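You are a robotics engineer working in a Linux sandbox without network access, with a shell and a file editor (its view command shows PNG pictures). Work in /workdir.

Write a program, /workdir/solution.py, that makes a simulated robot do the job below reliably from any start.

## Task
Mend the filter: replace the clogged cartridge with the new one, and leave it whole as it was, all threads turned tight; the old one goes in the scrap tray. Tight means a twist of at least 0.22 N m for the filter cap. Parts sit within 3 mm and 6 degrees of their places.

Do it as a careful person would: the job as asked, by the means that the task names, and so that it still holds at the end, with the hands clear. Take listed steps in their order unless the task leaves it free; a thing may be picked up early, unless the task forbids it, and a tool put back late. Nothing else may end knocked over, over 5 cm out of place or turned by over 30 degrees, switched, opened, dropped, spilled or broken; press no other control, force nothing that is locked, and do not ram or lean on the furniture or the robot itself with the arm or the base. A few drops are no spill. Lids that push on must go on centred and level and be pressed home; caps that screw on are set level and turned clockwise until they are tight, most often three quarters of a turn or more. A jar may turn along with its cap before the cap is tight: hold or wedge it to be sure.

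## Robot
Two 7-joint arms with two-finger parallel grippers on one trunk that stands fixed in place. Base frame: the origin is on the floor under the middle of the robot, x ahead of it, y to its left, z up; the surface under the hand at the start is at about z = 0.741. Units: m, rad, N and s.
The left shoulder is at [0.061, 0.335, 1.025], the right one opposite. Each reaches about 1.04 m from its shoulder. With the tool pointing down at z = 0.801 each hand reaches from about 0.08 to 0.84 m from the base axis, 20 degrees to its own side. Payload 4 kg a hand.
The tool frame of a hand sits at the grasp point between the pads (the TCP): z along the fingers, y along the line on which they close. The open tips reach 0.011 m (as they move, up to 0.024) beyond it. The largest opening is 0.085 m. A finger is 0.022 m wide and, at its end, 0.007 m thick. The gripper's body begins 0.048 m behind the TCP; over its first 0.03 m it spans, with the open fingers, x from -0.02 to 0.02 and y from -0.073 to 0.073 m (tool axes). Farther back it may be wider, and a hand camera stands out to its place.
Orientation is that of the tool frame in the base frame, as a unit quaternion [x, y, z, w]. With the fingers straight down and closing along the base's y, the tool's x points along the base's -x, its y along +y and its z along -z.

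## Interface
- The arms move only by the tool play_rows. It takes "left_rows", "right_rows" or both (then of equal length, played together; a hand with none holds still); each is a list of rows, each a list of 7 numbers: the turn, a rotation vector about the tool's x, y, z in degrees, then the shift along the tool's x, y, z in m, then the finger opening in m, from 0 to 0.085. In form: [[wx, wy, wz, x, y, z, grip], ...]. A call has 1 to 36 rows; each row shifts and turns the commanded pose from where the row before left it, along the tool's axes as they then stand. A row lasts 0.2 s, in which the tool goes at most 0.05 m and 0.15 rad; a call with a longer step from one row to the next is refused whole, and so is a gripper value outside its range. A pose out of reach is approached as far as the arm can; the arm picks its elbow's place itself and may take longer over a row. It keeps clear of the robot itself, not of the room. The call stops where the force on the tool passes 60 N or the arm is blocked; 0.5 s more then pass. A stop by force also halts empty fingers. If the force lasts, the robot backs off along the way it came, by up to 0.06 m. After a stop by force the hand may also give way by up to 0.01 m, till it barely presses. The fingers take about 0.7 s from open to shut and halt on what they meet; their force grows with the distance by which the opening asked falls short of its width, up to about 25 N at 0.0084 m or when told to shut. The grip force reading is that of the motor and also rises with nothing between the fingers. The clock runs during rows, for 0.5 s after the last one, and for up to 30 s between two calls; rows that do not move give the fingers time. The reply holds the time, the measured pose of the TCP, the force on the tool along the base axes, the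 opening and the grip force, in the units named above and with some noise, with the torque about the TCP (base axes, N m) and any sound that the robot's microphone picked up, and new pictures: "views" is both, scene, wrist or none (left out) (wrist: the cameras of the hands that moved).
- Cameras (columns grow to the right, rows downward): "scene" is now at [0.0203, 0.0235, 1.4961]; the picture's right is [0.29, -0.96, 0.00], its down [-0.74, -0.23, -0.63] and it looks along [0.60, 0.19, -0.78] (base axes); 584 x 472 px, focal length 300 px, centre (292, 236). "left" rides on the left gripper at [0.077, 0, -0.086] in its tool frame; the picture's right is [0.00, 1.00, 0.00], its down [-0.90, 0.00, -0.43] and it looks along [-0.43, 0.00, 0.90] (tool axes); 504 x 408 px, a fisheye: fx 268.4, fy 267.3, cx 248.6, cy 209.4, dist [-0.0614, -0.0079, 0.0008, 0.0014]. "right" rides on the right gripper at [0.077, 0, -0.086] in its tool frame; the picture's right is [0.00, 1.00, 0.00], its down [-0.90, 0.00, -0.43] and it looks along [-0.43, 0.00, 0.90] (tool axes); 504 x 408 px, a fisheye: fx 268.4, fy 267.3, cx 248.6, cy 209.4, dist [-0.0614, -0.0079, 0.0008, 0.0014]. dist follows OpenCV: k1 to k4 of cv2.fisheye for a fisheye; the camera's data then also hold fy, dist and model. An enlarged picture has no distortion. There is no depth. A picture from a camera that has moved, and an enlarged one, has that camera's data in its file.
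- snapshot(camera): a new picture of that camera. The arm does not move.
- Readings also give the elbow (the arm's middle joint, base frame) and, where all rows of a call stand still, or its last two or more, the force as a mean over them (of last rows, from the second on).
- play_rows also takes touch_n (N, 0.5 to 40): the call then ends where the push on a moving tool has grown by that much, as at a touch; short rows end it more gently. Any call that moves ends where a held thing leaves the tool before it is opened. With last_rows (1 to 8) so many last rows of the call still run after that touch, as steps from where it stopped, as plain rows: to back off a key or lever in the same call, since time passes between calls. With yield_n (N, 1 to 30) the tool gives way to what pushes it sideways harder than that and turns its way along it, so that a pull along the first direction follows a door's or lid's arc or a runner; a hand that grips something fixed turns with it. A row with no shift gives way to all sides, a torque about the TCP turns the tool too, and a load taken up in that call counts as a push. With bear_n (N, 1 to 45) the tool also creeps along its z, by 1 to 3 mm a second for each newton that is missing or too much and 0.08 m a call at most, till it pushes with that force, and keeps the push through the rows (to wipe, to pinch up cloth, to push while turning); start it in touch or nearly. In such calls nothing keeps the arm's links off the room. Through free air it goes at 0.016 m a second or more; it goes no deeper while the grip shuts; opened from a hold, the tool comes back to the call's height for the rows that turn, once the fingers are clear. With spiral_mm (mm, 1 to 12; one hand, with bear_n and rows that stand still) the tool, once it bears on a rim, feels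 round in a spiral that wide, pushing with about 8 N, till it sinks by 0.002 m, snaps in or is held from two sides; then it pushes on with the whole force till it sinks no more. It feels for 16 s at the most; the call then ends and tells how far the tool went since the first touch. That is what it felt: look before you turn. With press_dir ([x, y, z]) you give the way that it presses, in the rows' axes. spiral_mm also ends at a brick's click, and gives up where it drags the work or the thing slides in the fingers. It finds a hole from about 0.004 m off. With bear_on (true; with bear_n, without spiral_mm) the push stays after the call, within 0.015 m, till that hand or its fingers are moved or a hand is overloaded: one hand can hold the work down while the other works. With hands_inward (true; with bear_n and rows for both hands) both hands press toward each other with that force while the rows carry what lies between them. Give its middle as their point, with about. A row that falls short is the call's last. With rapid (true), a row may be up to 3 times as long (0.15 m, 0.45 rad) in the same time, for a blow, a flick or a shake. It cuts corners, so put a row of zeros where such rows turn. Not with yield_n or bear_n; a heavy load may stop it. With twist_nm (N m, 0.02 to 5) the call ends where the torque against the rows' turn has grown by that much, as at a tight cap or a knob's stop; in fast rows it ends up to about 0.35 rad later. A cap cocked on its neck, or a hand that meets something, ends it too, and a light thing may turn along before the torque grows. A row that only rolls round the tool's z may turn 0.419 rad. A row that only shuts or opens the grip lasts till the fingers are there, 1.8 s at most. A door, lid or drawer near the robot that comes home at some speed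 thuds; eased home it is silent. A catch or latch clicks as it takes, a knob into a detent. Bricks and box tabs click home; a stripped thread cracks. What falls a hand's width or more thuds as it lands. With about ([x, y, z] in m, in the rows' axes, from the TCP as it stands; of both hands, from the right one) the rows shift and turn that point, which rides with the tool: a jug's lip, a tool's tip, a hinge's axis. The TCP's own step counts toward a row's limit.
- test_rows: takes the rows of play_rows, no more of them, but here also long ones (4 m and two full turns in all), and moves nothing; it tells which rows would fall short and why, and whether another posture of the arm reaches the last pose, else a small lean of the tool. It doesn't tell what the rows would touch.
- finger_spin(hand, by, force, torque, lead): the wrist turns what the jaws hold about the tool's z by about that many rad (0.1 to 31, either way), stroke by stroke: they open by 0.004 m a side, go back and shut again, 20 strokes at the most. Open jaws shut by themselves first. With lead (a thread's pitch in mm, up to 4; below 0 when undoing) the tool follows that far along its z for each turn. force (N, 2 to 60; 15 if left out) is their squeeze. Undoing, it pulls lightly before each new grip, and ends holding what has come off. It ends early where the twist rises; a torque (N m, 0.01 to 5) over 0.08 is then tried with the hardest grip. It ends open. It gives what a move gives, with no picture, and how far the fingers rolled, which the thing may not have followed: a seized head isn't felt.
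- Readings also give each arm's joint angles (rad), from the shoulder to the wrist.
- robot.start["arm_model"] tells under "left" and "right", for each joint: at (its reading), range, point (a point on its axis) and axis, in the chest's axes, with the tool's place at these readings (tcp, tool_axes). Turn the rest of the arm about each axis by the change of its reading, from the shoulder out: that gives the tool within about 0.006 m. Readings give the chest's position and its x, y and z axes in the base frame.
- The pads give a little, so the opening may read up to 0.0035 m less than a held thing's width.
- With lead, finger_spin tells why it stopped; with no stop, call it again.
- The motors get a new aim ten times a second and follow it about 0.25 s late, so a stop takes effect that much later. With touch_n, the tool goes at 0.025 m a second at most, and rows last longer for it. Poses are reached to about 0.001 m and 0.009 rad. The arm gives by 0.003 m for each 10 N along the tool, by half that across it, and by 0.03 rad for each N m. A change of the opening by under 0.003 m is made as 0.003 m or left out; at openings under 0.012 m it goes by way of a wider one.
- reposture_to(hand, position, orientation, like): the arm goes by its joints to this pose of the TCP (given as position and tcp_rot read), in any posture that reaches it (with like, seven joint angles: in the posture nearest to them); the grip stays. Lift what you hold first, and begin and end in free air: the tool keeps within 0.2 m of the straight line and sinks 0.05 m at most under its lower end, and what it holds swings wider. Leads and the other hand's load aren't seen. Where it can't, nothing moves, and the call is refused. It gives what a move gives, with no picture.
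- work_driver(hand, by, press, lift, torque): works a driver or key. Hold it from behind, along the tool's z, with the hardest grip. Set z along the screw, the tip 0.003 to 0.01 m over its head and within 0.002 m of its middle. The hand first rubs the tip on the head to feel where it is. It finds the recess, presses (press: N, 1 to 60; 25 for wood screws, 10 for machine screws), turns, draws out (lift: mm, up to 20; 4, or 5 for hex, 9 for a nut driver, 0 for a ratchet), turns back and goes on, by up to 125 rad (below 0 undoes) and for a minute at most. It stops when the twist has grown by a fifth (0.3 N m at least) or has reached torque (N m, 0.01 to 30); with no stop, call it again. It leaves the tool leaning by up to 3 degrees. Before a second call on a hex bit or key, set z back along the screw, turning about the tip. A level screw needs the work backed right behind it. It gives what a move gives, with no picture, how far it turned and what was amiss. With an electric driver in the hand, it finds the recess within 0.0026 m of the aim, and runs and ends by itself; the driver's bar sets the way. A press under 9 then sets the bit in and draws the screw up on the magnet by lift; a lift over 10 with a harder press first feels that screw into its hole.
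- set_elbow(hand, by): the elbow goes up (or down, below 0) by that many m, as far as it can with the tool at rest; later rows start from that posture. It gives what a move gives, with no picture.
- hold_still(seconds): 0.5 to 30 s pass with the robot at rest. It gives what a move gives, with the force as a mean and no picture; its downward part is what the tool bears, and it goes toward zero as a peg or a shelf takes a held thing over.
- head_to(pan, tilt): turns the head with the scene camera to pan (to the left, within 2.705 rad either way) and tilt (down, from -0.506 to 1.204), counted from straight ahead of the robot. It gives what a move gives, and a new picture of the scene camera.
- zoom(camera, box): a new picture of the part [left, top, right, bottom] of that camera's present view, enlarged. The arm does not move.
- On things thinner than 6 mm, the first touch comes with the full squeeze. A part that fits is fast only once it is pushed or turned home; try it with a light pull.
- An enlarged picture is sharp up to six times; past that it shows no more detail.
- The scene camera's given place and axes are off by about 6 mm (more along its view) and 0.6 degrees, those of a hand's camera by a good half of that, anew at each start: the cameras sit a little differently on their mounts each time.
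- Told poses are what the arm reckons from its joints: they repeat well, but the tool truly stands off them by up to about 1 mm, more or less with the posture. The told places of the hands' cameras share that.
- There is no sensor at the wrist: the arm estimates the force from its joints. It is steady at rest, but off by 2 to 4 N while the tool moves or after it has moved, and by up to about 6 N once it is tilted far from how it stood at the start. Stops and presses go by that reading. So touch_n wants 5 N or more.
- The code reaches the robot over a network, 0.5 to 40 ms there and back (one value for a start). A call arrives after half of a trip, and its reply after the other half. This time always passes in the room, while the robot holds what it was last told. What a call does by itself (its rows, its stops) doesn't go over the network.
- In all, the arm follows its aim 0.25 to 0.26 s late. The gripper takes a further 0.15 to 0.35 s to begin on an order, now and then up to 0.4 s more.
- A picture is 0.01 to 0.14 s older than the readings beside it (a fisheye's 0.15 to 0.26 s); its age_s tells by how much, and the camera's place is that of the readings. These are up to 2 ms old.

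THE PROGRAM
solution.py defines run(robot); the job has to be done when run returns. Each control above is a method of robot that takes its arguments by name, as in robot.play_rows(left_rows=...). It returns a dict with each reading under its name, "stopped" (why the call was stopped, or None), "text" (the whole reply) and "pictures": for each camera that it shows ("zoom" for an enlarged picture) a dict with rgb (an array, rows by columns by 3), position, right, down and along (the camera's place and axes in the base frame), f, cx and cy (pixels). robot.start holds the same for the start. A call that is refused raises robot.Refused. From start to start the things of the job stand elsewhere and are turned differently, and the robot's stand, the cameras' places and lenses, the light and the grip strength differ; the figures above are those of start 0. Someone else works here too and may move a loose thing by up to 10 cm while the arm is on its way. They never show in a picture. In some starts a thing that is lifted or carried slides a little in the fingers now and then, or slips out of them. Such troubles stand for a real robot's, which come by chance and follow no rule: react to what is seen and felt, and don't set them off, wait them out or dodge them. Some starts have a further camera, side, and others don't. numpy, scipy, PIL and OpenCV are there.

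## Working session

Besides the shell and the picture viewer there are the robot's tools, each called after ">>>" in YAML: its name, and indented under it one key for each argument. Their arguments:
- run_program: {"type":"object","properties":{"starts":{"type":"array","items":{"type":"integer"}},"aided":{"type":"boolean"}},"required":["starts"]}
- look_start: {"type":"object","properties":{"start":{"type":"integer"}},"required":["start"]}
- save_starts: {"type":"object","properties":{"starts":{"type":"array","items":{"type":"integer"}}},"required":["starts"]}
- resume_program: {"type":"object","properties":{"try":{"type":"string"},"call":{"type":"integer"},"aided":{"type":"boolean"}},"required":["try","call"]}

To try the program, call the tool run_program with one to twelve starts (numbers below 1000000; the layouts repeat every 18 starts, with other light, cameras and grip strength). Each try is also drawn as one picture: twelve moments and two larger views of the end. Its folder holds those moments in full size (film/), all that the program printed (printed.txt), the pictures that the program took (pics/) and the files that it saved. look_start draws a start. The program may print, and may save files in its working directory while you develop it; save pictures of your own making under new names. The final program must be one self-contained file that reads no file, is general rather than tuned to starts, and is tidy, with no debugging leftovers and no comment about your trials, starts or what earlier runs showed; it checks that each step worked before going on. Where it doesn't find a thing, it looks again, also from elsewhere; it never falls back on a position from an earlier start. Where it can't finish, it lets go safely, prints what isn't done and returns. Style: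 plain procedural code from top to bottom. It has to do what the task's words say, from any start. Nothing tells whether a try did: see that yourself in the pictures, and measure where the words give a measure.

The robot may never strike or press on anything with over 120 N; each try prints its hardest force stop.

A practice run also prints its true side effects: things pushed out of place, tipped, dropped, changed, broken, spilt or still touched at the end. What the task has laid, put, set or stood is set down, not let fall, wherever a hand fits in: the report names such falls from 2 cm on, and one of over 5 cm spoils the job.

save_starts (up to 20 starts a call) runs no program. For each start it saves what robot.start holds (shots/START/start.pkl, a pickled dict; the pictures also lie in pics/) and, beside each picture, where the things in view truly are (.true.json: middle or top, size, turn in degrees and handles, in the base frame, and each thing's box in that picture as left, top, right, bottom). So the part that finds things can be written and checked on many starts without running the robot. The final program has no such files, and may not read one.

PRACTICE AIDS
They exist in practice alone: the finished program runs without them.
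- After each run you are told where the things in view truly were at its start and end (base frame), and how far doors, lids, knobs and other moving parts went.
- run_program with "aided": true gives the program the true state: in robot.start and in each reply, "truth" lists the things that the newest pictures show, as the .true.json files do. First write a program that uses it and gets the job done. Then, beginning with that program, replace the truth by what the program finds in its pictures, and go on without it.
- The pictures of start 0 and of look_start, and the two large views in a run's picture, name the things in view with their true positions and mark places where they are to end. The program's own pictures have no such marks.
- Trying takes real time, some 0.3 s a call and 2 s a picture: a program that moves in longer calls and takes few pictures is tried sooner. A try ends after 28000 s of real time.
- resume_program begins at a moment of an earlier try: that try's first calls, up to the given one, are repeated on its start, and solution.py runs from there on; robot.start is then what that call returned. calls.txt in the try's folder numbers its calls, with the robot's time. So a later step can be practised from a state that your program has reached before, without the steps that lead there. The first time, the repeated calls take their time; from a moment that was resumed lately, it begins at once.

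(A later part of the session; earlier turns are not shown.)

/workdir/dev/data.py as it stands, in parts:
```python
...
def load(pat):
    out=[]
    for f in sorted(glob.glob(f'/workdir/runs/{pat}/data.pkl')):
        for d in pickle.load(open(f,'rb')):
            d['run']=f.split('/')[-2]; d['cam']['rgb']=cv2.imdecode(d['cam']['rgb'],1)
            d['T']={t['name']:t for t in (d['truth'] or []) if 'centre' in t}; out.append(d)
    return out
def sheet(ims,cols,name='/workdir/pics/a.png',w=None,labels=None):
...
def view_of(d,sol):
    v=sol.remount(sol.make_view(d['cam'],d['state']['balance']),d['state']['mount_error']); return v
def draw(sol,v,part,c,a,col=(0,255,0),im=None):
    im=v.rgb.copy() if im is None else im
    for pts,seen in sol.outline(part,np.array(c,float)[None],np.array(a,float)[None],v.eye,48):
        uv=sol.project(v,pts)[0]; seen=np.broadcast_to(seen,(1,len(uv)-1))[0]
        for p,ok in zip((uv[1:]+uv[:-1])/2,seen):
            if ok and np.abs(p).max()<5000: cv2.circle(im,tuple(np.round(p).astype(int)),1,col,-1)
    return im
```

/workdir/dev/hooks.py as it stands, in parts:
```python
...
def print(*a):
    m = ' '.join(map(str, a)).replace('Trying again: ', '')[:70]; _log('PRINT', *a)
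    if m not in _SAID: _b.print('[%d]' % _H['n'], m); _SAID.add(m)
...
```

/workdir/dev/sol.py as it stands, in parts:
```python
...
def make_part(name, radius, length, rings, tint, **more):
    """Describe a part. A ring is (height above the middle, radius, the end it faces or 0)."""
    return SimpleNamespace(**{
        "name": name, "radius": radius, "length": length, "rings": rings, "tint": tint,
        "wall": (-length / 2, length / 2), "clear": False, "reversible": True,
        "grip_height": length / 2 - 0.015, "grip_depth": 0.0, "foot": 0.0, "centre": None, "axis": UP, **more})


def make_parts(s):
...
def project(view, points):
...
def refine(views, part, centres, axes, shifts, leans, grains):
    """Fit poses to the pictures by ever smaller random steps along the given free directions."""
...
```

```bash
cd /workdir; cat dev/hooks.py dev/h_drop.py dev/h_hold.py dev/mk.sh dev/data.py dev/ed.py; for r in runs/014*; do echo == $r; grep -E "DROP|PRINT|INHAND" $r/log.txt | cut -c1-200; done
```

```text
# ======== development hooks ========
import builtins as _b, pickle as _pk, traceback as _tb, time as _time
_LOG = open('log.txt', 'w'); _DATA = []; _H = dict(truth=None, s=None, depth=0, n=0, tag=[], T={})
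_SHORT = {'filter cap': 'cap', 'filter bowl': 'bowl', 'clogged cartridge': 'old', 'new cartridge': 'new', 'scrap tray': 'tray', 'filter body': 'body'}
def _log(*a): _b.print('  ' * _H['depth'] + ' '.join(map(str, a)), file=_LOG, flush=True)
_SAID = set()
def print(*a):
    m = ' '.join(map(str, a)).replace('Trying again: ', '')[:70]; _log('PRINT', *a)
    if m not in _SAID: _b.print('[%d]' % _H['n'], m); _SAID.add(m)
def _f(x):
    if isinstance(x, SimpleNamespace): return getattr(x, 'name', None) or ('rect%s%s' % (_f(x.centre), _f(x.half)) if hasattr(x, 'half') else '.')
    if isinstance(x, np.ndarray): return str(np.round(x, 4).tolist()) if x.size < 10 else '..'
    if isinstance(x, (list, tuple)): return '(' + ','.join(_f(i) for i in x[:6]) + ')'
    if isinstance(x, (float, np.floating)): return '%.4g' % x
    return str(x)[:30]
_LAST = {}
def _truth(commit=False):
    out = []
    for n, t in _H['T'].items():
        now = np.array([*t['centre'], t['tilt'] / 1000, t['yaw'] / 3000])
        if n in _SHORT and (n not in _LAST or np.abs(_LAST[n] - now).max() > 0.0009):
            out.append('%s%s t%s y%.0f' % (_SHORT[n], t['centre'], t['tilt'], t['yaw']))
            if commit: _LAST[n] = now
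    return ' '.join(out)
class _Robot:
    def __init__(self, r): self.r = r; self.start = r.start; self.Refused = r.Refused
    def __getattr__(self, k):
        def call(**kw):
            _H['n'] += 1
            r = getattr(self.r, k)(**kw); s = _H['s']; h = getattr(s, 'hand', 'left')
            if r.get('truth') and r.get('pictures'):
                _H['truth'] = r['truth']; _H['T'] = {t['name']: t for t in r['truth'] if 'centre' in t and 'tilt' in t}
                if k != 'zoom' and _truth(): _log('   TRUE', _truth(True))
            if k == 'test_rows':
                if 'every row' not in r['text']: _log('   test:', r['text'][:200].replace('\n', ' '))
            elif h + '_position' in r and k != 'zoom':
                x = [l[:110] for l in r['text'].split('\n') if not l.startswith(('left', 'right', 'chest', 'head', 'time')) and 'asked' not in l]
                _log('  #%d t%.1f' % (_H['n'], r['time_s']), r[h + '_position'], 'F', r[h + '_wrist_force'], 'Tz', r[h + '_torque'][2], 'w', r[h + '_grip_width'], 'STOP' if r['stopped'] else '', ('>> ' + str(x)) if x else '')
            for name, p in (r.get('pictures') or {}).items():
                if KEEP:
                    c = dict(p); c['rgb'] = cv2.imencode('.png', c['rgb'])[1]
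                    _DATA.append(dict(tag='/'.join(_H['tag']), n=_H['n'], kind=name, cam=c, truth=r.get('truth'), state=_pk.loads(_pk.dumps({a: getattr(s, a, None) for a in ('mount_error', 'balance', 'board', 'plate', 'seat', 'tray', 'parts')}))))
            return r
        return call
def _wrap(name):
    fn = globals()[name]
    def w(*a, **k):
        if a and hasattr(a[0], 'robot'): _H['s'] = a[0]
        args = ' '.join(_f(x) for x in a if not hasattr(x, 'robot'))
        _log('>', name, args[:70]); _H['depth'] += 1; _H['tag'].append(name + ''.join(':' + x.name.split()[0] for x in a if hasattr(x, 'rings')))
        try:
            if name in BEFORE: BEFORE[name](*a)
            r = fn(*a, **k)
        finally: _H['depth'] -= 1; _H['tag'].pop()
        parts = [x for x in a if hasattr(x, 'rings') and x.centre is not None]
        if r is not None or name.startswith(('locate', 'fit', 'put')): _log('<', name, '=', _f(r), *[x.name + _f(x.centre) + _f(np.round(x.axis, 2)) for x in parts])
        if name == 'gauge_filter': _log('< gauge', _f(a[0].seat.centre), _f(a[0].mount_error), _f(np.array(a[0].balance,float)))
        return r
    globals()[name] = w
KEEP = True; BEFORE = {}
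for _n in 'spot_filter find_filter gauge_filter map_board find_rectangle guess_poses set_aside scrap install close_filter fit_on pick put lower choose locate locate_seat fit_upright end_match inspect_all_round unscrew screw_on feels_tight calm_down touch_cap twist'.split():
    if _n in globals(): _wrap(_n)
_run = run
def run(robot):
    try: _run(_Robot(robot))
    except Exception: _b.print(_tb.format_exc()[-120:]); _log(_tb.format_exc())
    finally:
        _b.print('calls', _H['n'], 'time', _H['s'].reply['time_s'], 'hand', _H['s'].hand, 'cpu %.0f' % _time.process_time())
        if KEEP: _pk.dump(_DATA, open('data.pkl', 'wb'))
_R = np.random.default_rng(); _DONE = set(); _PLAN = {}
_play = play
def play(s, rows, **options):
    key = (s.load.name, _H['tag'][0]) if s.load else None
    if key and key not in _DONE and 'touch_n' not in options:
        if key not in _PLAN: _PLAN[key] = _R.uniform(0.01, 0.3) if _R.random() < DROP_P and (not DROP_ONLY or any(k in key[0] for k in DROP_ONLY)) else 9
        rows = list(rows); run_ = np.cumsum([np.linalg.norm(r[3:]) for r in rows])
        if run_[-1] > _PLAN[key]:
            k = int(np.searchsorted(run_, _PLAN[key])); _DONE.add(key); w = 2 * s.load.radius + 0.004
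            full = [[*map(float, r), 0.0 if i < k - 1 else w] for i, r in enumerate(rows[:k + 1])] + [[0] * 6 + [w]] * 6 + [[0] * 7] * 2
            s.reply = s.robot.play_rows(**{s.hand + '_rows': full[:36]})
            _log('DROP', key, _f(reading(s, 'position') - s.seat.centre + UP * SEAT))
            return _play(s, [[0] * 6] + rows[k + 1:] * int(reading(s, 'grip_width') > 0.03), **options)
        _PLAN[key] -= run_[-1]
    return _play(s, rows, **options)
DROP_P = 0.8; DROP_ONLY = []
def _inhand(s, *a):
    if s.load and _H['T']:
        v = look(s); n = [k for k in _SHORT if k.endswith(s.load.name)][0]; t = _H['T'].get(n)
        zoom(s, s.hand, v, reading(s, 'position') - UP * s.load.length * 0.3, 0.055)
        if t:
            here, h, ti, _ = pose(s); e = np.array(t['centre']) - here - tool_axes(h, ti) @ s.offset
            _log('INHAND', s.load.name, np.round(e @ tool_axes(h, 0) * 1000, 1), 'tilt', t['tilt'])
BEFORE['lower'] = _inhand
#!/bin/bash
# usage: mk.sh [extra files]  -> solution.py with hooks ; mk.sh clean -> final
cd /workdir/dev
cat p1.py p2.py p3.py > sol.py
if [ "$1" = clean ]; then cp sol.py ../solution.py; else cat sol.py hooks.py "$@" > ../solution.py; fi
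python -m py_compile ../solution.py && wc -l ../solution.py
import pickle,glob,cv2,numpy as np
def load(pat):
    out=[]
    for f in sorted(glob.glob(f'/workdir/runs/{pat}/data.pkl')):
        for d in pickle.load(open(f,'rb')):
            d['run']=f.split('/')[-2]; d['cam']['rgb']=cv2.imdecode(d['cam']['rgb'],1)
            d['T']={t['name']:t for t in (d['truth'] or []) if 'centre' in t}; out.append(d)
    return out
def sheet(ims,cols,name='/workdir/pics/a.png',w=None,labels=None):
    w=w or min(1800//cols,max(i.shape[1] for i in ims))
    ims=[cv2.resize(i if i.ndim==3 else np.dstack([i]*3),(w,i.shape[0]*w//i.shape[1]),interpolation=cv2.INTER_AREA) for i in ims]
    h=max(i.shape[0] for i in ims); W=np.zeros((h*((len(ims)+cols-1)//cols),w*cols,3),np.uint8)
    for k,i in enumerate(ims):
        i=np.ascontiguousarray(i)
        if labels: cv2.putText(i,str(labels[k]),(2,12),0,0.42,(255,255,0),1,cv2.LINE_AA)
        W[k//cols*h:k//cols*h+i.shape[0],k%cols*w:k%cols*w+w]=i
    cv2.imwrite(name,W[...,::-1])
def view_of(d,sol):
    v=sol.remount(sol.make_view(d['cam'],d['state']['balance']),d['state']['mount_error']); return v
def draw(sol,v,part,c,a,col=(0,255,0),im=None):
    im=v.rgb.copy() if im is None else im
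    for pts,seen in sol.outline(part,np.array(c,float)[None],np.array(a,float)[None],v.eye,48):
        uv=sol.project(v,pts)[0]; seen=np.broadcast_to(seen,(1,len(uv)-1))[0]
        for p,ok in zip((uv[1:]+uv[:-1])/2,seen):
            if ok and np.abs(p).max()<5000: cv2.circle(im,tuple(np.round(p).astype(int)),1,col,-1)
    return im
def sub(f,a,b):
    t=open(f).read()
    assert t.count(a)==1,(f,t.count(a),a[:70])
    open(f,'w').write(t.replace(a,b))
def fn(f,name,b):
    import re
    t=open(f).read()
    m=re.search(r'^def %s\(.*?(?=^\S|\Z)'%name,t[:],re.S|re.M) 
    i=t.index('def %s('%name); m=re.search(r'\n\n\n(?=\S)|\n*\Z',t[i:])
    j=i+m.start()
    open(f,'w').write(t[:i]+b.strip('\n')+t[j:] if b.strip() else t[:i]+t[j:].lstrip('\n'))
== runs/014_start20
      INHAND cap [ 0.9 -0.4  0.9] tilt 1
    DROP ('bowl', 'set_aside:bowl') [0.0005, -0.0001, 0.197]
  PRINT Trying again: the bowl slipped out of the fingers
      INHAND bowl [ 0.8 -0.4  0.2] tilt 0
  DROP ('clogged cartridge', 'scrap:clogged') [-0.0004, -0.0, 0.1737]
  PRINT Trying again: the clogged cartridge slipped out of the fingers
      INHAND clogged cartridge [-0.1 -0.6  0.7] tilt 0
    DROP ('new cartridge', 'install:new') [-0.0314, 0.0712, 0.2327]
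  PRINT Trying again: the new cartridge slipped out of the fingers
      INHAND new cartridge [0.5 0.3 1.1] tilt 0
    DROP ('bowl', 'install:bowl') [-0.112, -0.0503, 0.1974]
  PRINT Trying again: the bowl slipped out of the fingers
      INHAND bowl [ 0.1 -0.6  0.4] tilt 0
        INHAND cap [-0.3 -0.2  0.3] tilt 0
PRINT The filter is mended.
== runs/014_start23
      INHAND cap [-0.2 -0.6  8.9] tilt 0
    DROP ('bowl', 'set_aside:bowl') [-0.0148, 0.0118, 0.2409]
  PRINT Trying again: the bowl slipped out of the fingers
      INHAND bowl [-1.1 -0.5  3. ] tilt 178
  DROP ('clogged cartridge', 'scrap:clogged') [-0.0006, -0.0014, 0.2327]
  PRINT Trying again: the clogged cartridge slipped out of the fingers
      INHAND clogged cartridge [-0.5 -0.4 -0.6] tilt 0
    DROP ('new cartridge', 'install:new') [-0.003, 0.1895, 0.1182]
  PRINT Trying again: the new cartridge slipped out of the fingers
      INHAND new cartridge [-0.   0.   0.1] tilt 0
    DROP ('bowl', 'install:bowl') [-0.104, 0.0873, 0.1395]
  PRINT Trying again: the bowl slipped out of the fingers
      INHAND bowl [0.1 0.2 3.5] tilt 180
        INHAND cap [-0.1 -0.3  1. ] tilt 0
PRINT The filter is mended.
```

```bash
cd /workdir; for r in runs/014*; do echo == $r; grep -E "DROP|TRUE|< locate =|< inspect_all" $r/log.txt | sed 's/^ *//' | cut -c1-150; done
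```

```text
== runs/014_start20
TRUE new[0.416, 0.283, 0.785] t0 y57 bowl[0.495, 0.106, 0.829] t0 y-80 cap[0.495, 0.106, 0.879] t0 y-80 old[0.495, 0.106, 0.825] t0 y-80
TRUE body[0.495, 0.106, 0.814] t0 y-80 tray[0.511, -0.052, 0.762] t0 y-80
< locate = None cap[0.4941, 0.1058, 0.8785][0.0, 0.0, 1.0]
TRUE bowl[0.494, 0.105, 0.829] t0 y-80 cap[0.373, 0.165, 0.777] t1 y179 old[0.494, 0.105, 0.825] t0 y-80 body[0.494, 0.105, 0.814] t0 y-80
TRUE cap[0.372, 0.165, 0.76] t0 y178
< locate = None bowl[0.4942, 0.1056, 0.8296][0.0, 0.0, 1.0]
DROP ('bowl', 'set_aside:bowl') [0.0005, -0.0001, 0.197]
TRUE bowl[0.495, 0.106, 0.829] t0 y-81
< locate = None bowl[0.4948, 0.1058, 0.8289][0.0, 0.0, 1.0]
TRUE bowl[0.382, 0.055, 0.807] t0 y-95
TRUE bowl[0.381, 0.055, 0.789] t0 y-96
< locate = None clogged cartridge[0.4941, 0.1055, 0.8251][0.0, 0.0, 1.0]
DROP ('clogged cartridge', 'scrap:clogged') [-0.0004, -0.0, 0.1737]
TRUE old[0.494, 0.106, 0.825] t0 y-76
< locate = None clogged cartridge[0.4936, 0.1056, 0.8253][0.0, 0.0, 1.0]
TRUE old[0.455, 0.0, 0.975] t0 y-104
TRUE old[0.512, -0.051, 0.837] t0 y-89
TRUE old[0.512, -0.052, 0.789] t0 y-89
< locate = None clogged cartridge[0.5118, -0.0521, 0.7892][0.0, 0.0, 1.0]
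< locate = None new cartridge[0.4154, 0.283, 0.7853][0.0, 0.0, 1.0]
DROP ('new cartridge', 'install:new') [-0.0314, 0.0712, 0.2327]
TRUE new[0.455, 0.19, 0.785] t0 y51
< inspect_all_round = True new cartridge[0.4555, 0.1905, 0.7858][0.0, 0.0, 1.0]
< locate = None new cartridge[0.4555, 0.1905, 0.7858][0.0, 0.0, 1.0]
TRUE new[0.495, 0.105, 0.937] t0 y73
TRUE new[0.494, 0.106, 0.825] t0 y72
< locate = None bowl[0.3815, 0.0546, 0.7892][0.0, 0.0, 1.0]
DROP ('bowl', 'install:bowl') [-0.112, -0.0503, 0.1974]
TRUE bowl[0.382, 0.056, 0.789] t0 y-99
< inspect_all_round = True bowl[0.3822, 0.0559, 0.7892][0.0, 0.0, 1.0]
< locate = None bowl[0.3822, 0.0559, 0.7892][0.0, 0.0, 1.0]
TRUE bowl[0.494, 0.106, 0.942] t0 y-86
TRUE bowl[0.494, 0.106, 0.829] t0 y-85
< locate = None cap[0.372, 0.1651, 0.7608][0.0, 0.0, 1.0]
TRUE cap[0.494, 0.106, 0.913] t0 y179
TRUE cap[0.494, 0.105, 0.885] t0 y179
== runs/014_start23
TRUE new[0.51, 0.076, 0.782] t0 y-150 bowl[0.514, -0.112, 0.826] t0 y-96 cap[0.514, -0.112, 0.876] t0 y-96 old[0.514, -0.112, 0.822] t0 y-96 tray[0.48
TRUE body[0.514, -0.112, 0.812] t0 y-96
< locate = None cap[0.5133, -0.113, 0.8762][0.0, 0.0, 1.0]
TRUE bowl[0.513, -0.113, 0.826] t0 y-96 cap[0.397, -0.134, 0.767] t0 y-164 old[0.513, -0.113, 0.822] t0 y-96 body[0.513, -0.113, 0.812] t0 y-96
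TRUE cap[0.398, -0.134, 0.757] t0 y-164
< locate = None bowl[0.5137, -0.1133, 0.8266][0.0, 0.0, 1.0]
DROP ('bowl', 'set_aside:bowl') [-0.0148, 0.0118, 0.2409]
TRUE bowl[0.346, 0.004, 0.772] t90 y-108 old[0.514, -0.113, 0.822] t0 y-95
< inspect_all_round = True bowl[0.3466, 0.0029, 0.7731][0.95, -0.32, 0.01]
< locate = None bowl[0.3466, 0.0029, 0.7731][0.95, -0.32, 0.01]
TRUE bowl[0.408, -0.025, 0.801] t178 y68
TRUE bowl[0.409, -0.025, 0.786] t180 y68
< locate = None clogged cartridge[0.5139, -0.1142, 0.8218][0.0, 0.0, 1.0]
DROP ('clogged cartridge', 'scrap:clogged') [-0.0006, -0.0014, 0.2327]
TRUE old[0.514, -0.113, 0.822] t0 y-91
< locate = None clogged cartridge[0.5141, -0.1135, 0.8218][0.0, 0.0, 1.0]
TRUE old[0.415, -0.277, 0.972] t0 y-109
TRUE old[0.489, -0.266, 0.836] t0 y-124
TRUE old[0.489, -0.267, 0.786] t0 y-124
< locate = None clogged cartridge[0.4888, -0.2676, 0.7861][0.0, 0.0, 1.0]
< locate = None new cartridge[0.5102, 0.0754, 0.7828][0.0, 0.0, 1.0]
DROP ('new cartridge', 'install:new') [-0.003, 0.1895, 0.1182]
TRUE new[0.511, 0.075, 0.782] t0 y-155
< inspect_all_round = True new cartridge[0.5112, 0.0752, 0.7823][0.0, 0.0, 1.0]
< locate = None new cartridge[0.5112, 0.0752, 0.7823][0.0, 0.0, 1.0]
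TRUE new[0.513, -0.114, 0.935] t0 y159
TRUE new[0.513, -0.112, 0.822] t0 y159
< locate = None bowl[0.4097, -0.0257, 0.7862][0.0, 0.0, 1.0]
DROP ('bowl', 'install:bowl') [-0.104, 0.0873, 0.1395]
TRUE bowl[0.409, -0.027, 0.786] t180 y68
< inspect_all_round = True bowl[0.41, -0.0276, 0.786][0.0, 0.0, 1.0]
< locate = None bowl[0.41, -0.0276, 0.786][0.0, 0.0, 1.0]
TRUE bowl[0.513, -0.113, 0.937] t180 y68
TRUE bowl[0.513, -0.113, 0.826] t180 y68
< locate = None cap[0.3974, -0.1342, 0.7578][0.0, 0.0, 1.0]
TRUE cap[0.513, -0.114, 0.91] t0 y-168
TRUE cap[0.513, -0.113, 0.882] t0 y-168
```

```bash
cd /workdir; grep -n "> put cap\|> put" runs/014_start20/log.txt | head -2; n=$(grep -n "> put" runs/014_start20/log.txt | head -1 | cut -d: -f1); sed -n "$((n-5)),$((n+25))p" runs/014_start20/log.txt | cut -c1-170; tail -22 solution.py | grep DROP_P
```

```text
106:  > put <generator object free_spots a
142:  > put <generator object free_spots a
      #84 t143.2 [0.4943, 0.1064, 0.8938] F [-0.6, -2.2, 1.3] Tz 0.01 w 0.0745  
      #85 t145.7 [0.494, 0.1058, 0.8945] F [-2.1, -3.3, 1.7] Tz 0.07 w 0.0576  
      #86 t148.3 [0.494, 0.1054, 0.8961] F [-3.6, -3.7, 0.8] Tz -0.01 w 0.0576  
      #87 t149.0 [0.4944, 0.1054, 0.898] F [-3.2, -3.0, -1.9] Tz -0.05 w 0.0576  
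      #88 t150.6 [0.4954, 0.1066, 0.9067] F [-1.2, -2.0, -0.3] Tz 0.02 w 0.0576  
  > put <generator object free_spots a
      #89 t151.5 [0.4946, 0.1072, 0.9293] F [-0.4, -0.7, -1.5] Tz -0.02 w 0.0576  
    > choose cap ((0,[0.3717, 0.1649, 0.7696],-162.9,0.2553),(0,[0.3717, 0.1649, 0.
    < choose = ([0.3717, 0.1649, 0.7696],-42.91,0.2553) cap[0.4954, 0.1066, 0.8972][0.0, 0.0, 1.0]
      #91 t155.2 [0.3719, 0.1639, 0.9304] F [0.0, -2.4, 0.3] Tz 0.0 w 0.0576  
      #92 t157.3 [0.3719, 0.1657, 0.7866] F [0.6, -2.0, 1.0] Tz -0.1 w 0.0576  
    > lower [0.3717, 0.1649, 0.7696] -42.91 0.2553
         TRUE bowl[0.494, 0.105, 0.829] t0 y-80 cap[0.373, 0.165, 0.777] t1 y179 old[0.494, 0.105, 0.825] t0 y-80 body[0.494, 0.105, 0.814] t0 y-80
        #93 t158.2 [0.3721, 0.1653, 0.7874] F [0.6, -2.1, 1.1] Tz -0.11 w 0.0576  
      INHAND cap [ 0.9 -0.4  0.9] tilt 1
        #95 t160.3 [0.3714, 0.1654, 0.7704] F [-0.8, -0.6, 2.4] Tz -0.09 w 0.0576 STOP 
        #96 t161.0 [0.3715, 0.1654, 0.7703] F [-1.5, 0.0, 7.3] Tz -0.11 w 0.0576  
        #97 t161.7 [0.3712, 0.1654, 0.7707] F [-0.4, -0.5, 1.4] Tz -0.04 w 0.0576  
    < lower = 0.0007
      #98 t163.2 [0.3713, 0.1653, 0.7708] F [-0.4, -0.5, 1.9] Tz -0.05 w 0.0772  
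      #99 t165.9 [0.3713, 0.165, 0.9268] F [0.2, -1.1, 1.0] Tz 0.04 w 0.0772  
  < put = None
> set_aside bowl
  > pick bowl
    > locate bowl
        #100 t167.2 [0.4945, 0.1054, 0.9273] F [-0.5, -1.8, 0.4] Tz 0.04 w 0.0852  
        #101 t168.1 [0.4942, 0.1066, 0.9213] F [-0.5, -2.0, -0.4] Tz 0.12 w 0.0852  
         TRUE cap[0.372, 0.165, 0.76] t0 y178
        #102 t169.0 [0.4941, 0.1065, 0.9211] F [-0.5, -2.0, -0.2] Tz 0.13 w 0.0852  
      > fit_upright . bowl
        > end_match (.) bowl [0.4942, 0.1056, 0.8296] [0.0, 0.0, 1.0] 1
        if key not in _PLAN: _PLAN[key] = _R.uniform(0.01, 0.3) if _R.random() < DROP_P and (not DROP_ONLY or any(k in key[0] for k in DROP_ONLY)) else 9
DROP_P = 0.8; DROP_ONLY = []
```

```bash
cd /workdir/dev; echo "DROP_P = 1.0; DROP_ONLY = ['cap']" > h_x.py; ./mk.sh h_drop.py h_x.py
```

```text
1086 ../solution.py
```

>>> run_program:
  starts: [5,6,7,12]
  aided: true

```text
start 5: the program ran to its end; ended at 609 s after 403 calls; force stops 0; side effects: none; picture: runs/015_start5/film.png
truly, at the start (base frame, m): new cartridge middle [0.51, 0.076, 0.787], turned -150.0 degrees; filter bowl middle [0.514, -0.112, 0.831], turned -96.0 degrees; filter cap middle [0.514, -0.112, 0.881], turned -96.0 degrees; clogged cartridge middle [0.514, -0.112, 0.827], turned -96.0 degrees; scrap tray top [0.487, -0.268, 0.753], turned -96.0 degrees; scrap tray middle [0.487, -0.268, 0.764], turned -96.0 degrees; filter body middle [0.514, -0.112, 0.816], turned -96.0 degrees; green coupling middle [0.605, 0.197, 0.757], turned -131.0 degrees
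truly, at the end (base frame, m): new cartridge middle [0.513, -0.114, 0.827], turned -178.0 degrees; filter bowl middle [0.512, -0.114, 0.831], turned -107.0 degrees; filter cap middle [0.512, -0.113, 0.881], turned 131.0 degrees; clogged cartridge middle [0.489, -0.269, 0.791], turned -113.0 degrees; scrap tray top [0.487, -0.269, 0.753], turned -96.0 degrees; filter body middle [0.512, -0.113, 0.816], turned -105.0 degrees; scrap tray middle [0.487, -0.269, 0.764], turned -96.0 degrees; filter work board middle [0.573, -0.119, 0.744], turned -96.0 degrees; filter leaflet middle [0.741, -0.136, 0.882], turned -96.0 degrees; green tube middle [0.628, 0.409, 0.753]
[105] the cap slipped out of the fingers
[400] The filter is mended.
calls 403 time 609.3 hand right cpu 7

start 6: the program ran to its end; ended at 499 s after 334 calls; force stops 0; side effects: none; picture: runs/015_start6/film.png
truly, at the start (base frame, m): new cartridge middle [0.732, 0.158, 0.796], turned 126.0 degrees; filter bowl middle [0.673, -0.006, 0.84], turned -101.0 degrees; filter cap middle [0.673, -0.006, 0.89], turned -101.0 degrees; clogged cartridge middle [0.673, -0.006, 0.836], turned -101.0 degrees; scrap tray top [0.633, -0.159, 0.762], turned -101.0 degrees
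truly, at the end (base frame, m): new cartridge middle [0.673, -0.005, 0.836], turned 112.0 degrees; filter bowl middle [0.673, -0.007, 0.84], turned -102.0 degrees; filter cap middle [0.672, -0.006, 0.906], turned -173.0 degrees; clogged cartridge middle [0.635, -0.159, 0.8], turned -113.0 degrees; scrap tray top [0.633, -0.159, 0.762], turned -101.0 degrees; filter body middle [0.673, -0.006, 0.825], turned -101.0 degrees
[91] the cap slipped out of the fingers
[247] the cap does not sit home
[264] the filter's seat is nowhere to be seen
[332] Stopped because the filter's seat is nowhere to be seen. Not done: scr
calls 334 time 499.3 hand left cpu 9

start 7: the program ran to its end; ended at 706 s after 474 calls; force stops 0; side effects: none; picture: runs/015_start7/film.png
truly, at the start (base frame, m): new cartridge middle [0.496, 0.206, 0.779], turned -19.0 degrees; filter bowl middle [0.502, -0.016, 0.823], turned -100.0 degrees; filter cap middle [0.502, -0.016, 0.873], turned -100.0 degrees; clogged cartridge middle [0.502, -0.016, 0.819], turned -100.0 degrees; scrap tray top [0.466, -0.17, 0.745], turned -100.0 degrees; scrap tray middle [0.466, -0.17, 0.756], turned -100.0 degrees; filter body middle [0.502, -0.016, 0.808], turned -100.0 degrees; filter leaflet middle [0.728, -0.055, 0.874], turned -100.0 degrees; filter work board middle [0.561, -0.026, 0.736], turned -100.0 degrees; green coupling middle [0.614, 0.287, 0.749], turned -134.0 degrees
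truly, at the end (base frame, m): new cartridge middle [0.502, -0.016, 0.819], turned -43.0 degrees; filter bowl middle [0.501, -0.016, 0.823], turned -135.0 degrees; filter cap middle [0.501, -0.016, 0.873], turned -79.0 degrees; clogged cartridge middle [0.466, -0.17, 0.783], turned -148.0 degrees; scrap tray top [0.466, -0.17, 0.745], turned -100.0 degrees; filter body middle [0.501, -0.016, 0.808], turned -100.0 degrees; filter work board middle [0.561, -0.026, 0.736], turned -100.0 degrees; scrap tray middle [0.466, -0.17, 0.756], turned -100.0 degrees; filter leaflet middle [0.727, -0.055, 0.874], turned -100.0 degrees
[92] the cap slipped out of the fingers
[172] the bowl slipped out of the fingers
[220] the clogged cartridge slipped out of the fingers
[471] The filter is mended.
calls 474 time 706.3 hand left cpu 13

start 12: the program ran to its end; ended at 500 s after 337 calls; force stops 0; side effects: none; picture: runs/015_start12/film.png
truly, at the start (base frame, m): new cartridge middle [0.507, 0.174, 0.789], turned -135.0 degrees; filter bowl middle [0.598, -0.008, 0.833], turned -84.0 degrees; filter cap middle [0.598, -0.008, 0.883], turned -84.0 degrees; clogged cartridge middle [0.598, -0.008, 0.829], turned -84.0 degrees; scrap tray top [0.606, -0.166, 0.755], turned -84.0 degrees; green coupling middle [0.622, 0.314, 0.759], turned -118.0 degrees; blue coupling middle [0.662, 0.379, 0.759], turned -86.0 degrees; filter body middle [0.598, -0.008, 0.818], turned -84.0 degrees; orange coupling middle [0.715, 0.324, 0.759], turned -114.0 degrees; scrap tray middle [0.606, -0.166, 0.766], turned -84.0 degrees; filter work board middle [0.658, -0.001, 0.746], turned -84.0 degrees; pink coupling middle [0.755, 0.389, 0.759], turned -86.0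 degrees; green tube middle [0.598, 0.525, 0.755]; filter leaflet middle [0.826, 0.017, 0.884], turned -84.0 degrees
truly, at the end (base frame, m): new cartridge middle [0.598, -0.008, 0.829], turned -147.0 degrees; filter bowl middle [0.597, -0.007, 0.833], turned -85.0 degrees; filter cap middle [0.597, -0.008, 0.899], turned 63.0 degrees; clogged cartridge middle [0.606, -0.169, 0.793], turned -92.0 degrees; scrap tray top [0.606, -0.166, 0.755], turned -84.0 degrees; green coupling middle [0.622, 0.314, 0.759], turned 53.0 degrees; blue coupling middle [0.662, 0.379, 0.759], turned -86.0 degrees; orange coupling middle [0.715, 0.325, 0.759], turned 41.0 degrees; green tube middle [0.598, 0.525, 0.755]; filter body middle [0.598, -0.008, 0.818], turned -84.0 degrees; pink coupling middle [0.755, 0.389, 0.759], turned -86.0 degrees
[93] the cap slipped out of the fingers
[250] the cap does not sit home
[267] the filter's seat is nowhere to be seen
[335] Stopped because the filter's seat is nowhere to be seen. Not done: scr
calls 337 time 499.6 hand left cpu 9
```

```bash
cd /workdir; for r in runs/015*; do echo == $r; grep -E "DROP|TRUE|< locate =|< inspect_all|PRINT" $r/log.txt | sed 's/^ *//' | cut -c1-130 | grep -v "new\[\|new cart" | uniq | head -22; done
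```

```text
== runs/015_start12
TRUE body[0.598, -0.008, 0.818] t0 y-84 tray[0.606, -0.166, 0.766] t0 y-84
< locate = None cap[0.5978, -0.0076, 0.8832][0.0, 0.0, 1.0]
DROP ('cap', 'set_aside:cap') [-0.1197, 0.0676, 0.0756]
PRINT Trying again: the cap slipped out of the fingers
TRUE cap[0.477, 0.059, 0.764] t0 y170
< locate = None cap[0.4798, 0.0588, 0.7675][0.0, 0.0, 1.0]
TRUE cap[0.477, 0.061, 0.764] t0 y155
< locate = None bowl[0.5976, -0.0076, 0.8331][0.0, 0.0, 1.0]
TRUE bowl[0.48, -0.051, 0.793] t0 y-94
< locate = None clogged cartridge[0.5978, -0.0077, 0.8293][0.0, 0.0, 1.0]
TRUE old[0.553, -0.119, 0.978] t0 y-93
TRUE old[0.606, -0.169, 0.793] t0 y-92
< locate = None clogged cartridge[0.6049, -0.1685, 0.7929][0.0, 0.0, 1.0]
< locate = None bowl[0.4795, -0.0512, 0.7934][0.0, 0.0, 1.0]
TRUE bowl[0.597, -0.007, 0.833] t0 y-85
< locate = None cap[0.4769, 0.0618, 0.7649][0.0, 0.0, 1.0]
DROP ('cap', 'close_filter') [-0.0884, 0.0519, 0.1821]
PRINT Trying again: the cap slipped out of the fingers
TRUE cap[0.425, 0.028, 0.764] t180 y56
< locate = None cap[0.4259, 0.0297, 0.7611][0.0, 0.0, 1.0]
TRUE cap[0.597, -0.008, 0.899] t180 y63
PRINT Trying again: the cap does not sit home
== runs/015_start5
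TRUE body[0.514, -0.112, 0.816] t0 y-96
< locate = None cap[0.5133, -0.1127, 0.8806][0.0, 0.0, 1.0]
DROP ('cap', 'set_aside:cap') [-0.1227, -0.0169, 0.1649]
PRINT Trying again: the cap slipped out of the fingers
TRUE bowl[0.513, -0.113, 0.831] t0 y-95 cap[0.359, -0.098, 0.762] t0 y-165 old[0.513, -0.113, 0.827] t0 y-95 body[0.513, -0.113, 0
< locate = None cap[0.3624, -0.0985, 0.764][0.0, 0.0, 1.0]
TRUE cap[0.389, -0.13, 0.762] t0 y174
< locate = None bowl[0.5128, -0.1139, 0.8309][0.0, 0.0, 1.0]
TRUE bowl[0.413, -0.02, 0.791] t0 y-80
< locate = None clogged cartridge[0.5133, -0.1134, 0.8276][0.0, 0.0, 1.0]
TRUE old[0.421, -0.279, 0.975] t0 y-113
TRUE old[0.489, -0.269, 0.791] t0 y-113
< locate = None clogged cartridge[0.488, -0.2688, 0.7907][0.0, 0.0, 1.0]
< locate = None bowl[0.4128, -0.0205, 0.7907][0.0, 0.0, 1.0]
TRUE bowl[0.514, -0.114, 0.831] t0 y-97 body[0.514, -0.113, 0.816] t0 y-95
< locate = None cap[0.3887, -0.1297, 0.7628][0.0, 0.0, 1.0]
DROP ('cap', 'close_filter') [-0.1272, -0.0169, 0.1395]
PRINT Trying again: the cap slipped out of the fingers
TRUE cap[0.39, -0.137, 0.762] t0 y171
< locate = None cap[0.3928, -0.1364, 0.7644][0.0, 0.0, 1.0]
TRUE cap[0.513, -0.113, 0.887] t0 y153 body[0.513, -0.113, 0.816] t0 y-95
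PRINT The filter is mended.
== runs/015_start6
TRUE body[0.673, -0.006, 0.825] t0 y-101 tray[0.633, -0.159, 0.773] t0 y-101
< locate = None cap[0.6726, -0.0072, 0.8895][0.0, 0.0, 1.0]
DROP ('cap', 'set_aside:cap') [-0.0416, 0.0483, 0.1789]
PRINT Trying again: the cap slipped out of the fingers
TRUE cap[0.547, 0.068, 0.771] t180 y-136
< locate = None cap[0.5495, 0.0666, 0.7703][0.0, 0.0, 1.0]
TRUE cap[0.581, 0.101, 0.771] t180 y-161
< locate = None bowl[0.6727, -0.0067, 0.8405][0.0, 0.0, 1.0]
TRUE bowl[0.552, -0.008, 0.8] t0 y-107
< locate = None clogged cartridge[0.6726, -0.0067, 0.8355][0.0, 0.0, 1.0]
TRUE old[0.583, -0.113, 0.986] t1 y-113
TRUE old[0.635, -0.159, 0.8] t0 y-113
< locate = None clogged cartridge[0.6344, -0.1595, 0.8005][0.0, 0.0, 1.0]
< locate = None bowl[0.5526, -0.0081, 0.8008][0.0, 0.0, 1.0]
TRUE bowl[0.673, -0.007, 0.84] t0 y-102
< locate = None cap[0.5806, 0.1006, 0.7689][0.0, 0.0, 1.0]
DROP ('cap', 'close_filter') [-0.0826, 0.0951, 0.1823]
PRINT Trying again: the cap slipped out of the fingers
TRUE cap[0.605, 0.091, 0.771] t180 y-168
< locate = None cap[0.6059, 0.0893, 0.769][0.0, 0.0, 1.0]
TRUE cap[0.672, -0.006, 0.906] t180 y-173
PRINT Trying again: the cap does not sit home
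== runs/015_start7
TRUE body[0.502, -0.016, 0.808] t0 y-100 tray[0.466, -0.17, 0.756] t0 y-100
< locate = None cap[0.5018, -0.0154, 0.8729][0.0, 0.0, 1.0]
DROP ('cap', 'set_aside:cap') [-0.0266, 0.0256, 0.1822]
PRINT Trying again: the cap slipped out of the fingers
TRUE bowl[0.502, -0.017, 0.823] t0 y-100 cap[0.439, 0.056, 0.756] t174 y-159
< inspect_all_round = True cap[0.4378, 0.0561, 0.7554][0.16, 0.03, 0.99]
< locate = None cap[0.4378, 0.0561, 0.7554][0.16, 0.03, 0.99]
PRINT Trying again: the cap slipped out of the fingers
TRUE cap[0.448, 0.056, 0.757] t173 y-147
< inspect_all_round = True cap[0.4481, 0.0559, 0.7552][-0.33, 0.05, 0.94]
< locate = None cap[0.4481, 0.0559, 0.7552][-0.33, 0.05, 0.94]
TRUE cap[0.404, 0.081, 0.754] t180 y-176
< locate = None bowl[0.5013, -0.0158, 0.8232][0.0, 0.0, 1.0]
PRINT Trying again: the bowl slipped out of the fingers
TRUE bowl[0.502, -0.015, 0.823] t0 y-99
< locate = None bowl[0.5019, -0.0149, 0.8229][0.0, 0.0, 1.0]
PRINT Trying again: the bowl slipped out of the fingers
TRUE bowl[0.501, -0.015, 0.823] t0 y-100
< locate = None bowl[0.5009, -0.0148, 0.8228][0.0, 0.0, 1.0]
TRUE bowl[0.377, -0.026, 0.783] t0 y-139
< locate = None clogged cartridge[0.5016, -0.0155, 0.8191][0.0, 0.0, 1.0]
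PRINT Trying again: the clogged cartridge slipped out of the fingers
```

```bash
cd /workdir/dev; cat > t9.py <<'E'
from data import *
import sol
D=[d for d in load('015*') if d['kind']=='zoom' and 'cap' in d['tag'] and 'filter cap' in d['T']]
ims=[];lab=[]
for d in D:
    t=d['T']['filter cap']
    ims.append(d['cam']['rgb']); lab.append('%s #%d t%d z%.3f'%(d['run'][4:],d['n'],t['tilt'],t['centre'][2]))
print(len(D)); print(D[0]['T']['filter cap'])
sheet(ims,8,w=220,labels=lab)
E
python t9.py; grep -B6 "bowl slipped\|cartridge slipped" ../runs/015_start7/log.txt | cut -c1-230
```

```text
51
{'name': 'filter cap', 'centre': [0.598, -0.008, 0.883], 'size': [0.058, 0.058, 0.026], 'yaw': -84.0, 'tilt': 0, 'foot_top_z': [0.87, 0.895]}
      #168 t251.0 [0.5014, -0.0155, 0.9213] F [-0.2, 2.1, 0.7] Tz 0.05 w 0.0763  
      #169 t251.7 [0.5017, -0.0157, 0.904] F [0.1, 0.5, -0.4] Tz 0.11 w 0.0763  
      #170 t254.4 [0.5011, -0.0157, 0.8496] F [0.1, -0.8, -0.2] Tz 0.18 w 0.0763  
      #171 t256.5 [0.5011, -0.016, 0.8498] F [-1.8, 0.5, 0.1] Tz 0.14 w 0.0556  
  > put <generator object free_spots a
      #172 t258.1 [0.5007, -0.0151, 0.9313] F [0.0, 1.1, -1.3] Tz -0.08 w 0.0376 STOP >> ['stopped in row 6 (left hand): the held thing left the tool; the commanded pose is now the measured one']
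> calm_down the bowl slipped out of the fi
  PRINT Trying again: the bowl slipped out of the fingers
--
      #182 t270.9 [0.5015, -0.0151, 0.9209] F [-0.5, 1.3, -1.9] Tz -0.02 w 0.0763  
      #183 t271.6 [0.5017, -0.0154, 0.9043] F [1.1, 1.2, 2.1] Tz 0.15 w 0.0763  
      #184 t274.6 [0.502, -0.0145, 0.8485] F [-2.5, 1.1, -0.6] Tz 0.11 w 0.0763  
      #185 t276.6 [0.5019, -0.0144, 0.8487] F [-2.6, 1.4, -0.6] Tz 0.1 w 0.0559  
  > put <generator object free_spots a
      #186 t278.0 [0.5017, -0.0146, 0.9088] F [-2.2, 1.5, 1.3] Tz -0.01 w 0.0071 STOP >> ['stopped in row 5 (left hand): the held thing left the tool; the commanded pose is now the measured one']
> calm_down the bowl slipped out of the fi
  PRINT Trying again: the bowl slipped out of the fingers
--
      #215 t314.5 [0.5022, -0.0157, 0.9211] F [0.0, 2.3, 0.8] Tz 0.18 w 0.06  
      #216 t315.2 [0.5013, -0.0157, 0.9211] F [-0.8, 2.1, -1.2] Tz 0.1 w 0.06  
      #217 t316.1 [0.502, -0.0152, 0.8959] F [-0.5, 1.7, 0.0] Tz 0.02 w 0.06  
      #218 t318.9 [0.5017, -0.0156, 0.8417] F [-0.6, 1.5, -0.4] Tz 0.11 w 0.06  
      #219 t320.9 [0.5017, -0.0155, 0.8418] F [-0.5, 1.6, -0.4] Tz 0.11 w 0.0399  
    #220 t322.5 [0.5006, -0.0164, 0.9281] F [-0.2, 0.2, -2.7] Tz 0.03 w 0.0292 STOP >> ['stopped in row 6 (left hand): the held thing left the tool; the commanded pose is now the measured one']
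> calm_down the clogged cartridge slipped 
  PRINT Trying again: the clogged cartridge slipped out of the fingers
```

View /workdir/pics/a.png

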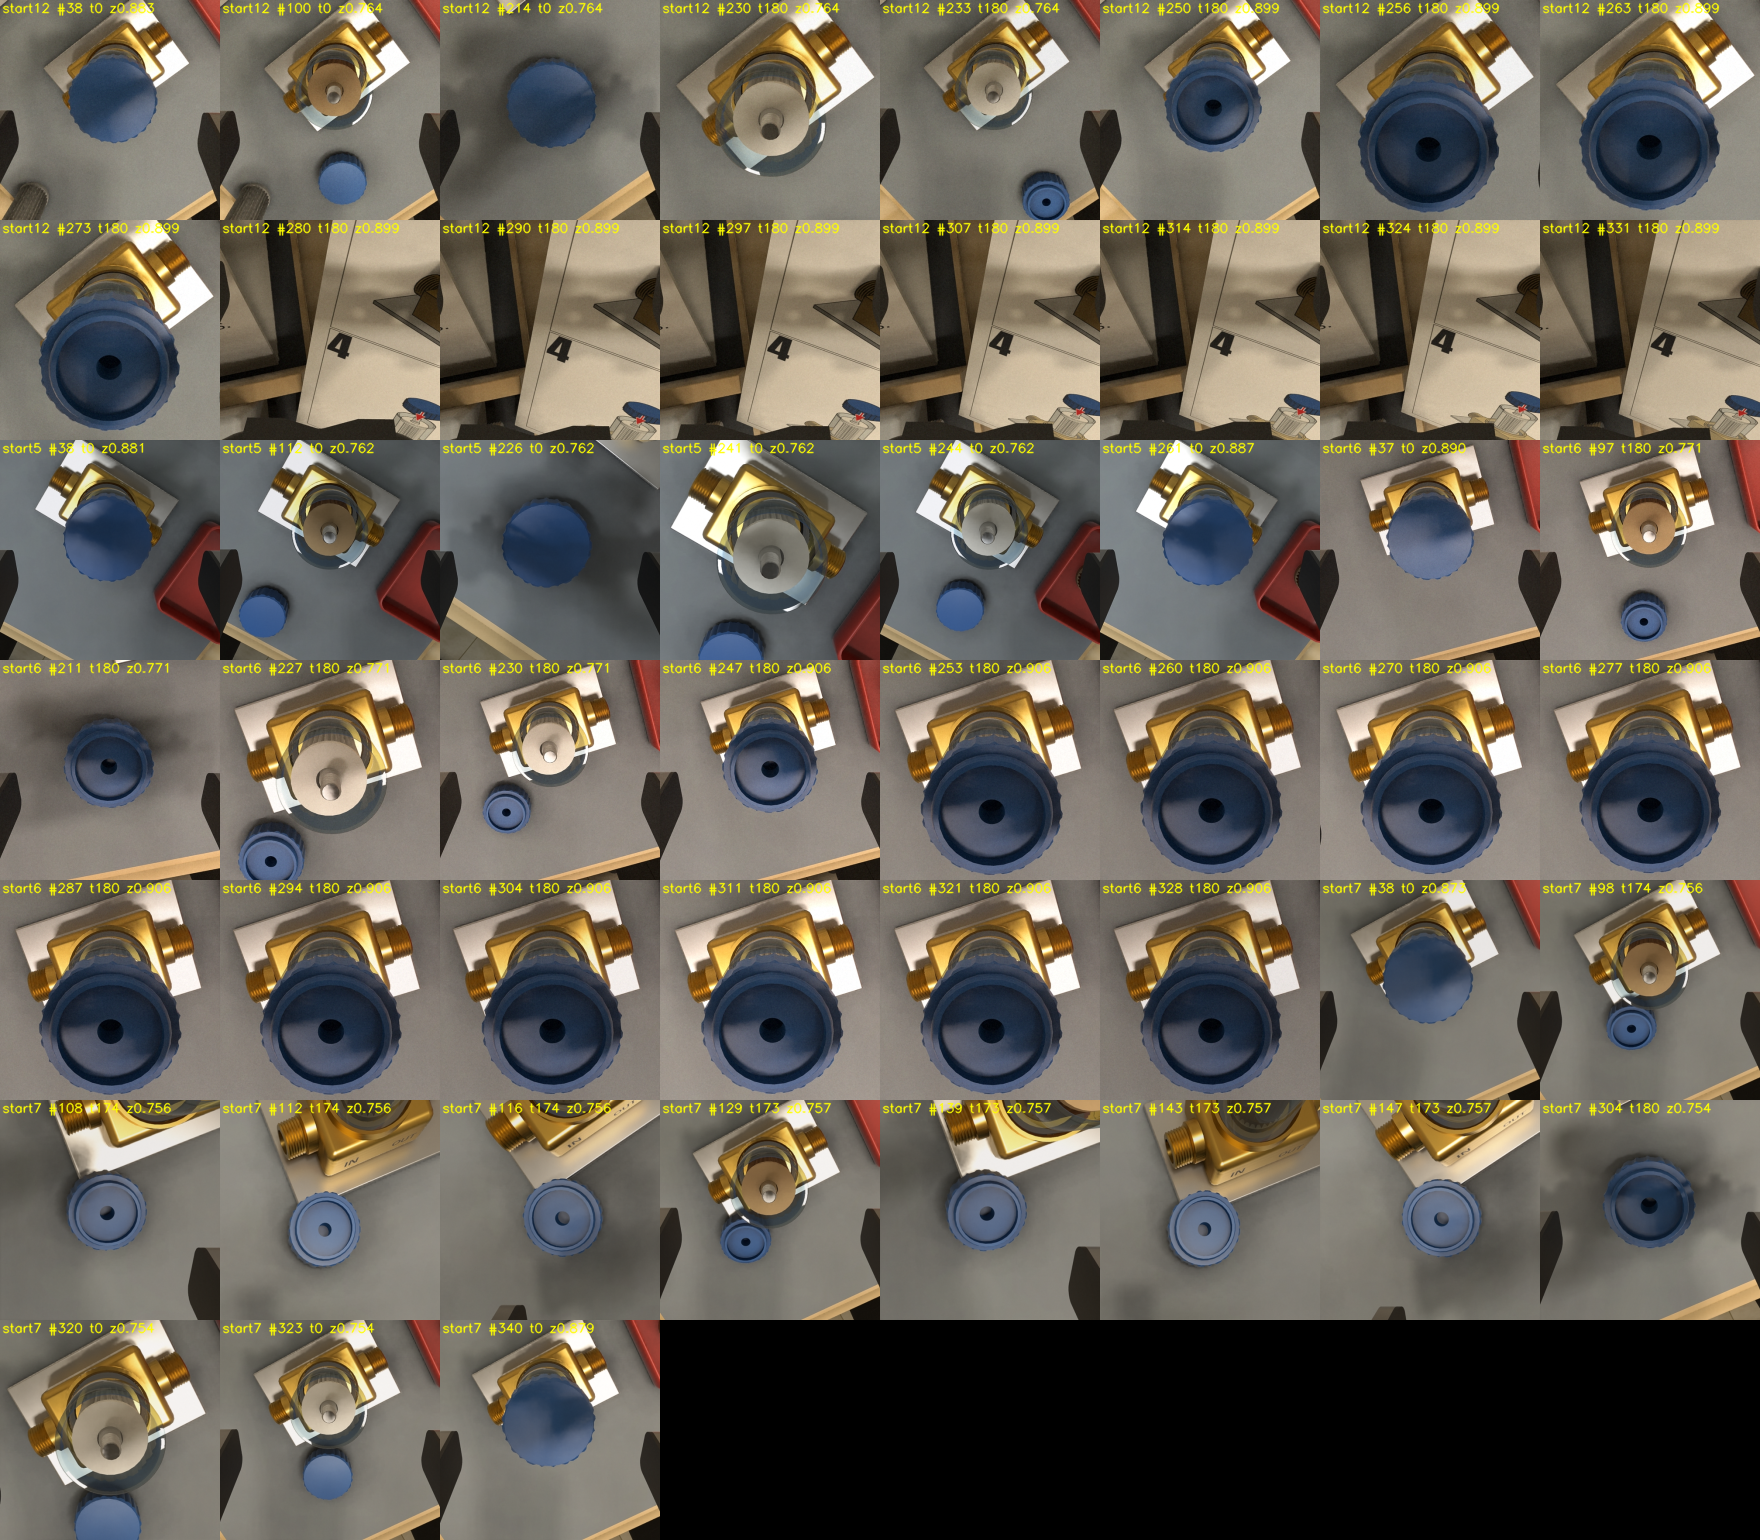

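```bash
cd /workdir/dev; cat > t9.py <<'E'
from data import *
import sol
from types import SimpleNamespace as NS
D=[d for d in load('015*') if d['kind']=='zoom' and 'cap' in d['tag'] and 'filter cap' in d['T']]
s=NS(); sol.make_parts(s)
ims=[]
for run,ns in (('015_start6',[211,247,253]),('015_start7',[108,112,116])):
  for d in D:
    if d['run']==run and d['n'] in ns:
        v=view_of(d,sol); t=d['T']['filter cap']; c=np.array(t['centre'])
        cap=sol.make_part('cap',0.0285,0.0255,[(0.0127,0.0272,1),(-0.0067,0.0282,-1),(-0.0127,0.024,-1),(-0.0127,0.0215,-1),(-0.0067,0.004,-1)],sol.BLUE,wall=(-0.0067,0.0104))
        c,a,sc=sol.refine([v],cap,c,-sol.UP,np.eye(3),np.eye(3) if t['tilt']<179 else [],[0.001,0.0005,0.0003])
        print(d['n'],c.round(4),t['centre'],a.round(2),sc)
        im=draw(sol,v,cap,c,a); u=sol.project(v,c).astype(int); h=int(0.036*v.focal[0]/np.linalg.norm(c-v.eye))
        ims.append(cv2.resize(cv2.getRectSubPix(im,(2*h,2*h),tuple(map(float,u))),(400,400),interpolation=cv2.INTER_CUBIC))
sheet(ims,3)
E
python t9.py; grep -B3 "cap slipped" ../runs/015_start7/log.txt | cut -c1-130
```

```text
211 [0.5809 0.1005 0.7706] [0.581, 0.101, 0.771] [ 0.  0. -1.] 0.35591823944849715
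247 [ 0.6709 -0.0059  0.9032] [0.672, -0.006, 0.906] [ 0.  0. -1.] 0.36109124922299424
253 [ 0.673  -0.0068  0.9071] [0.672, -0.006, 0.906] [ 0.  0. -1.] 0.3098692100274029
108 [0.4366 0.056  0.7523] [0.439, 0.056, 0.756] [-0.08 -0.03 -1.  ] 0.5093444882118047
112 [0.4385 0.0551 0.7555] [0.439, 0.056, 0.756] [ 0.09 -0.14 -0.99] 0.47203095271132023
116 [0.4375 0.0553 0.7589] [0.439, 0.056, 0.756] [ 0.01  0.05 -1.  ] 0.4582918643495493
      #91 t152.3 [0.4752, 0.0102, 0.9234] F [-1.5, 1.8, 0.9] Tz 0.02 w 0.0  >> ['heard: thud']
    DROP ('cap', 'set_aside:cap') [-0.0266, 0.0256, 0.1822]
      #92 t153.1 [0.4752, 0.0102, 0.9234] F [-1.5, 1.7, 0.8] Tz 0.02 w 0.0  
> calm_down the cap slipped out of the fin
  PRINT Trying again: the cap slipped out of the fingers
--
      #121 t189.5 [0.4391, 0.0579, 0.7675] F [-0.4, 2.0, 0.3] Tz 0.05 w 0.058  
  > put <generator object free_spots a
      #122 t192.1 [0.4381, 0.0584, 0.906] F [-0.2, 0.8, -1.1] Tz 0.19 w 0.0104 STOP >> ['heard: thud', 'stopped in row 10 (left ha
> calm_down the cap slipped out of the fin
  PRINT Trying again: the cap slipped out of the fingers
--
        #313 t456.5 [0.4719, 0.014, 0.9233] F [-1.3, 2.1, 1.2] Tz -0.02 w 0.0  
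      DROP ('cap', 'close_filter') [-0.0295, 0.0296, 0.1821]
        #314 t457.2 [0.4719, 0.014, 0.9233] F [-1.2, 2.2, 1.2] Tz -0.02 w 0.0  
> calm_down the cap slipped out of the fin
  PRINT Trying again: the cap slipped out of the fingers
```

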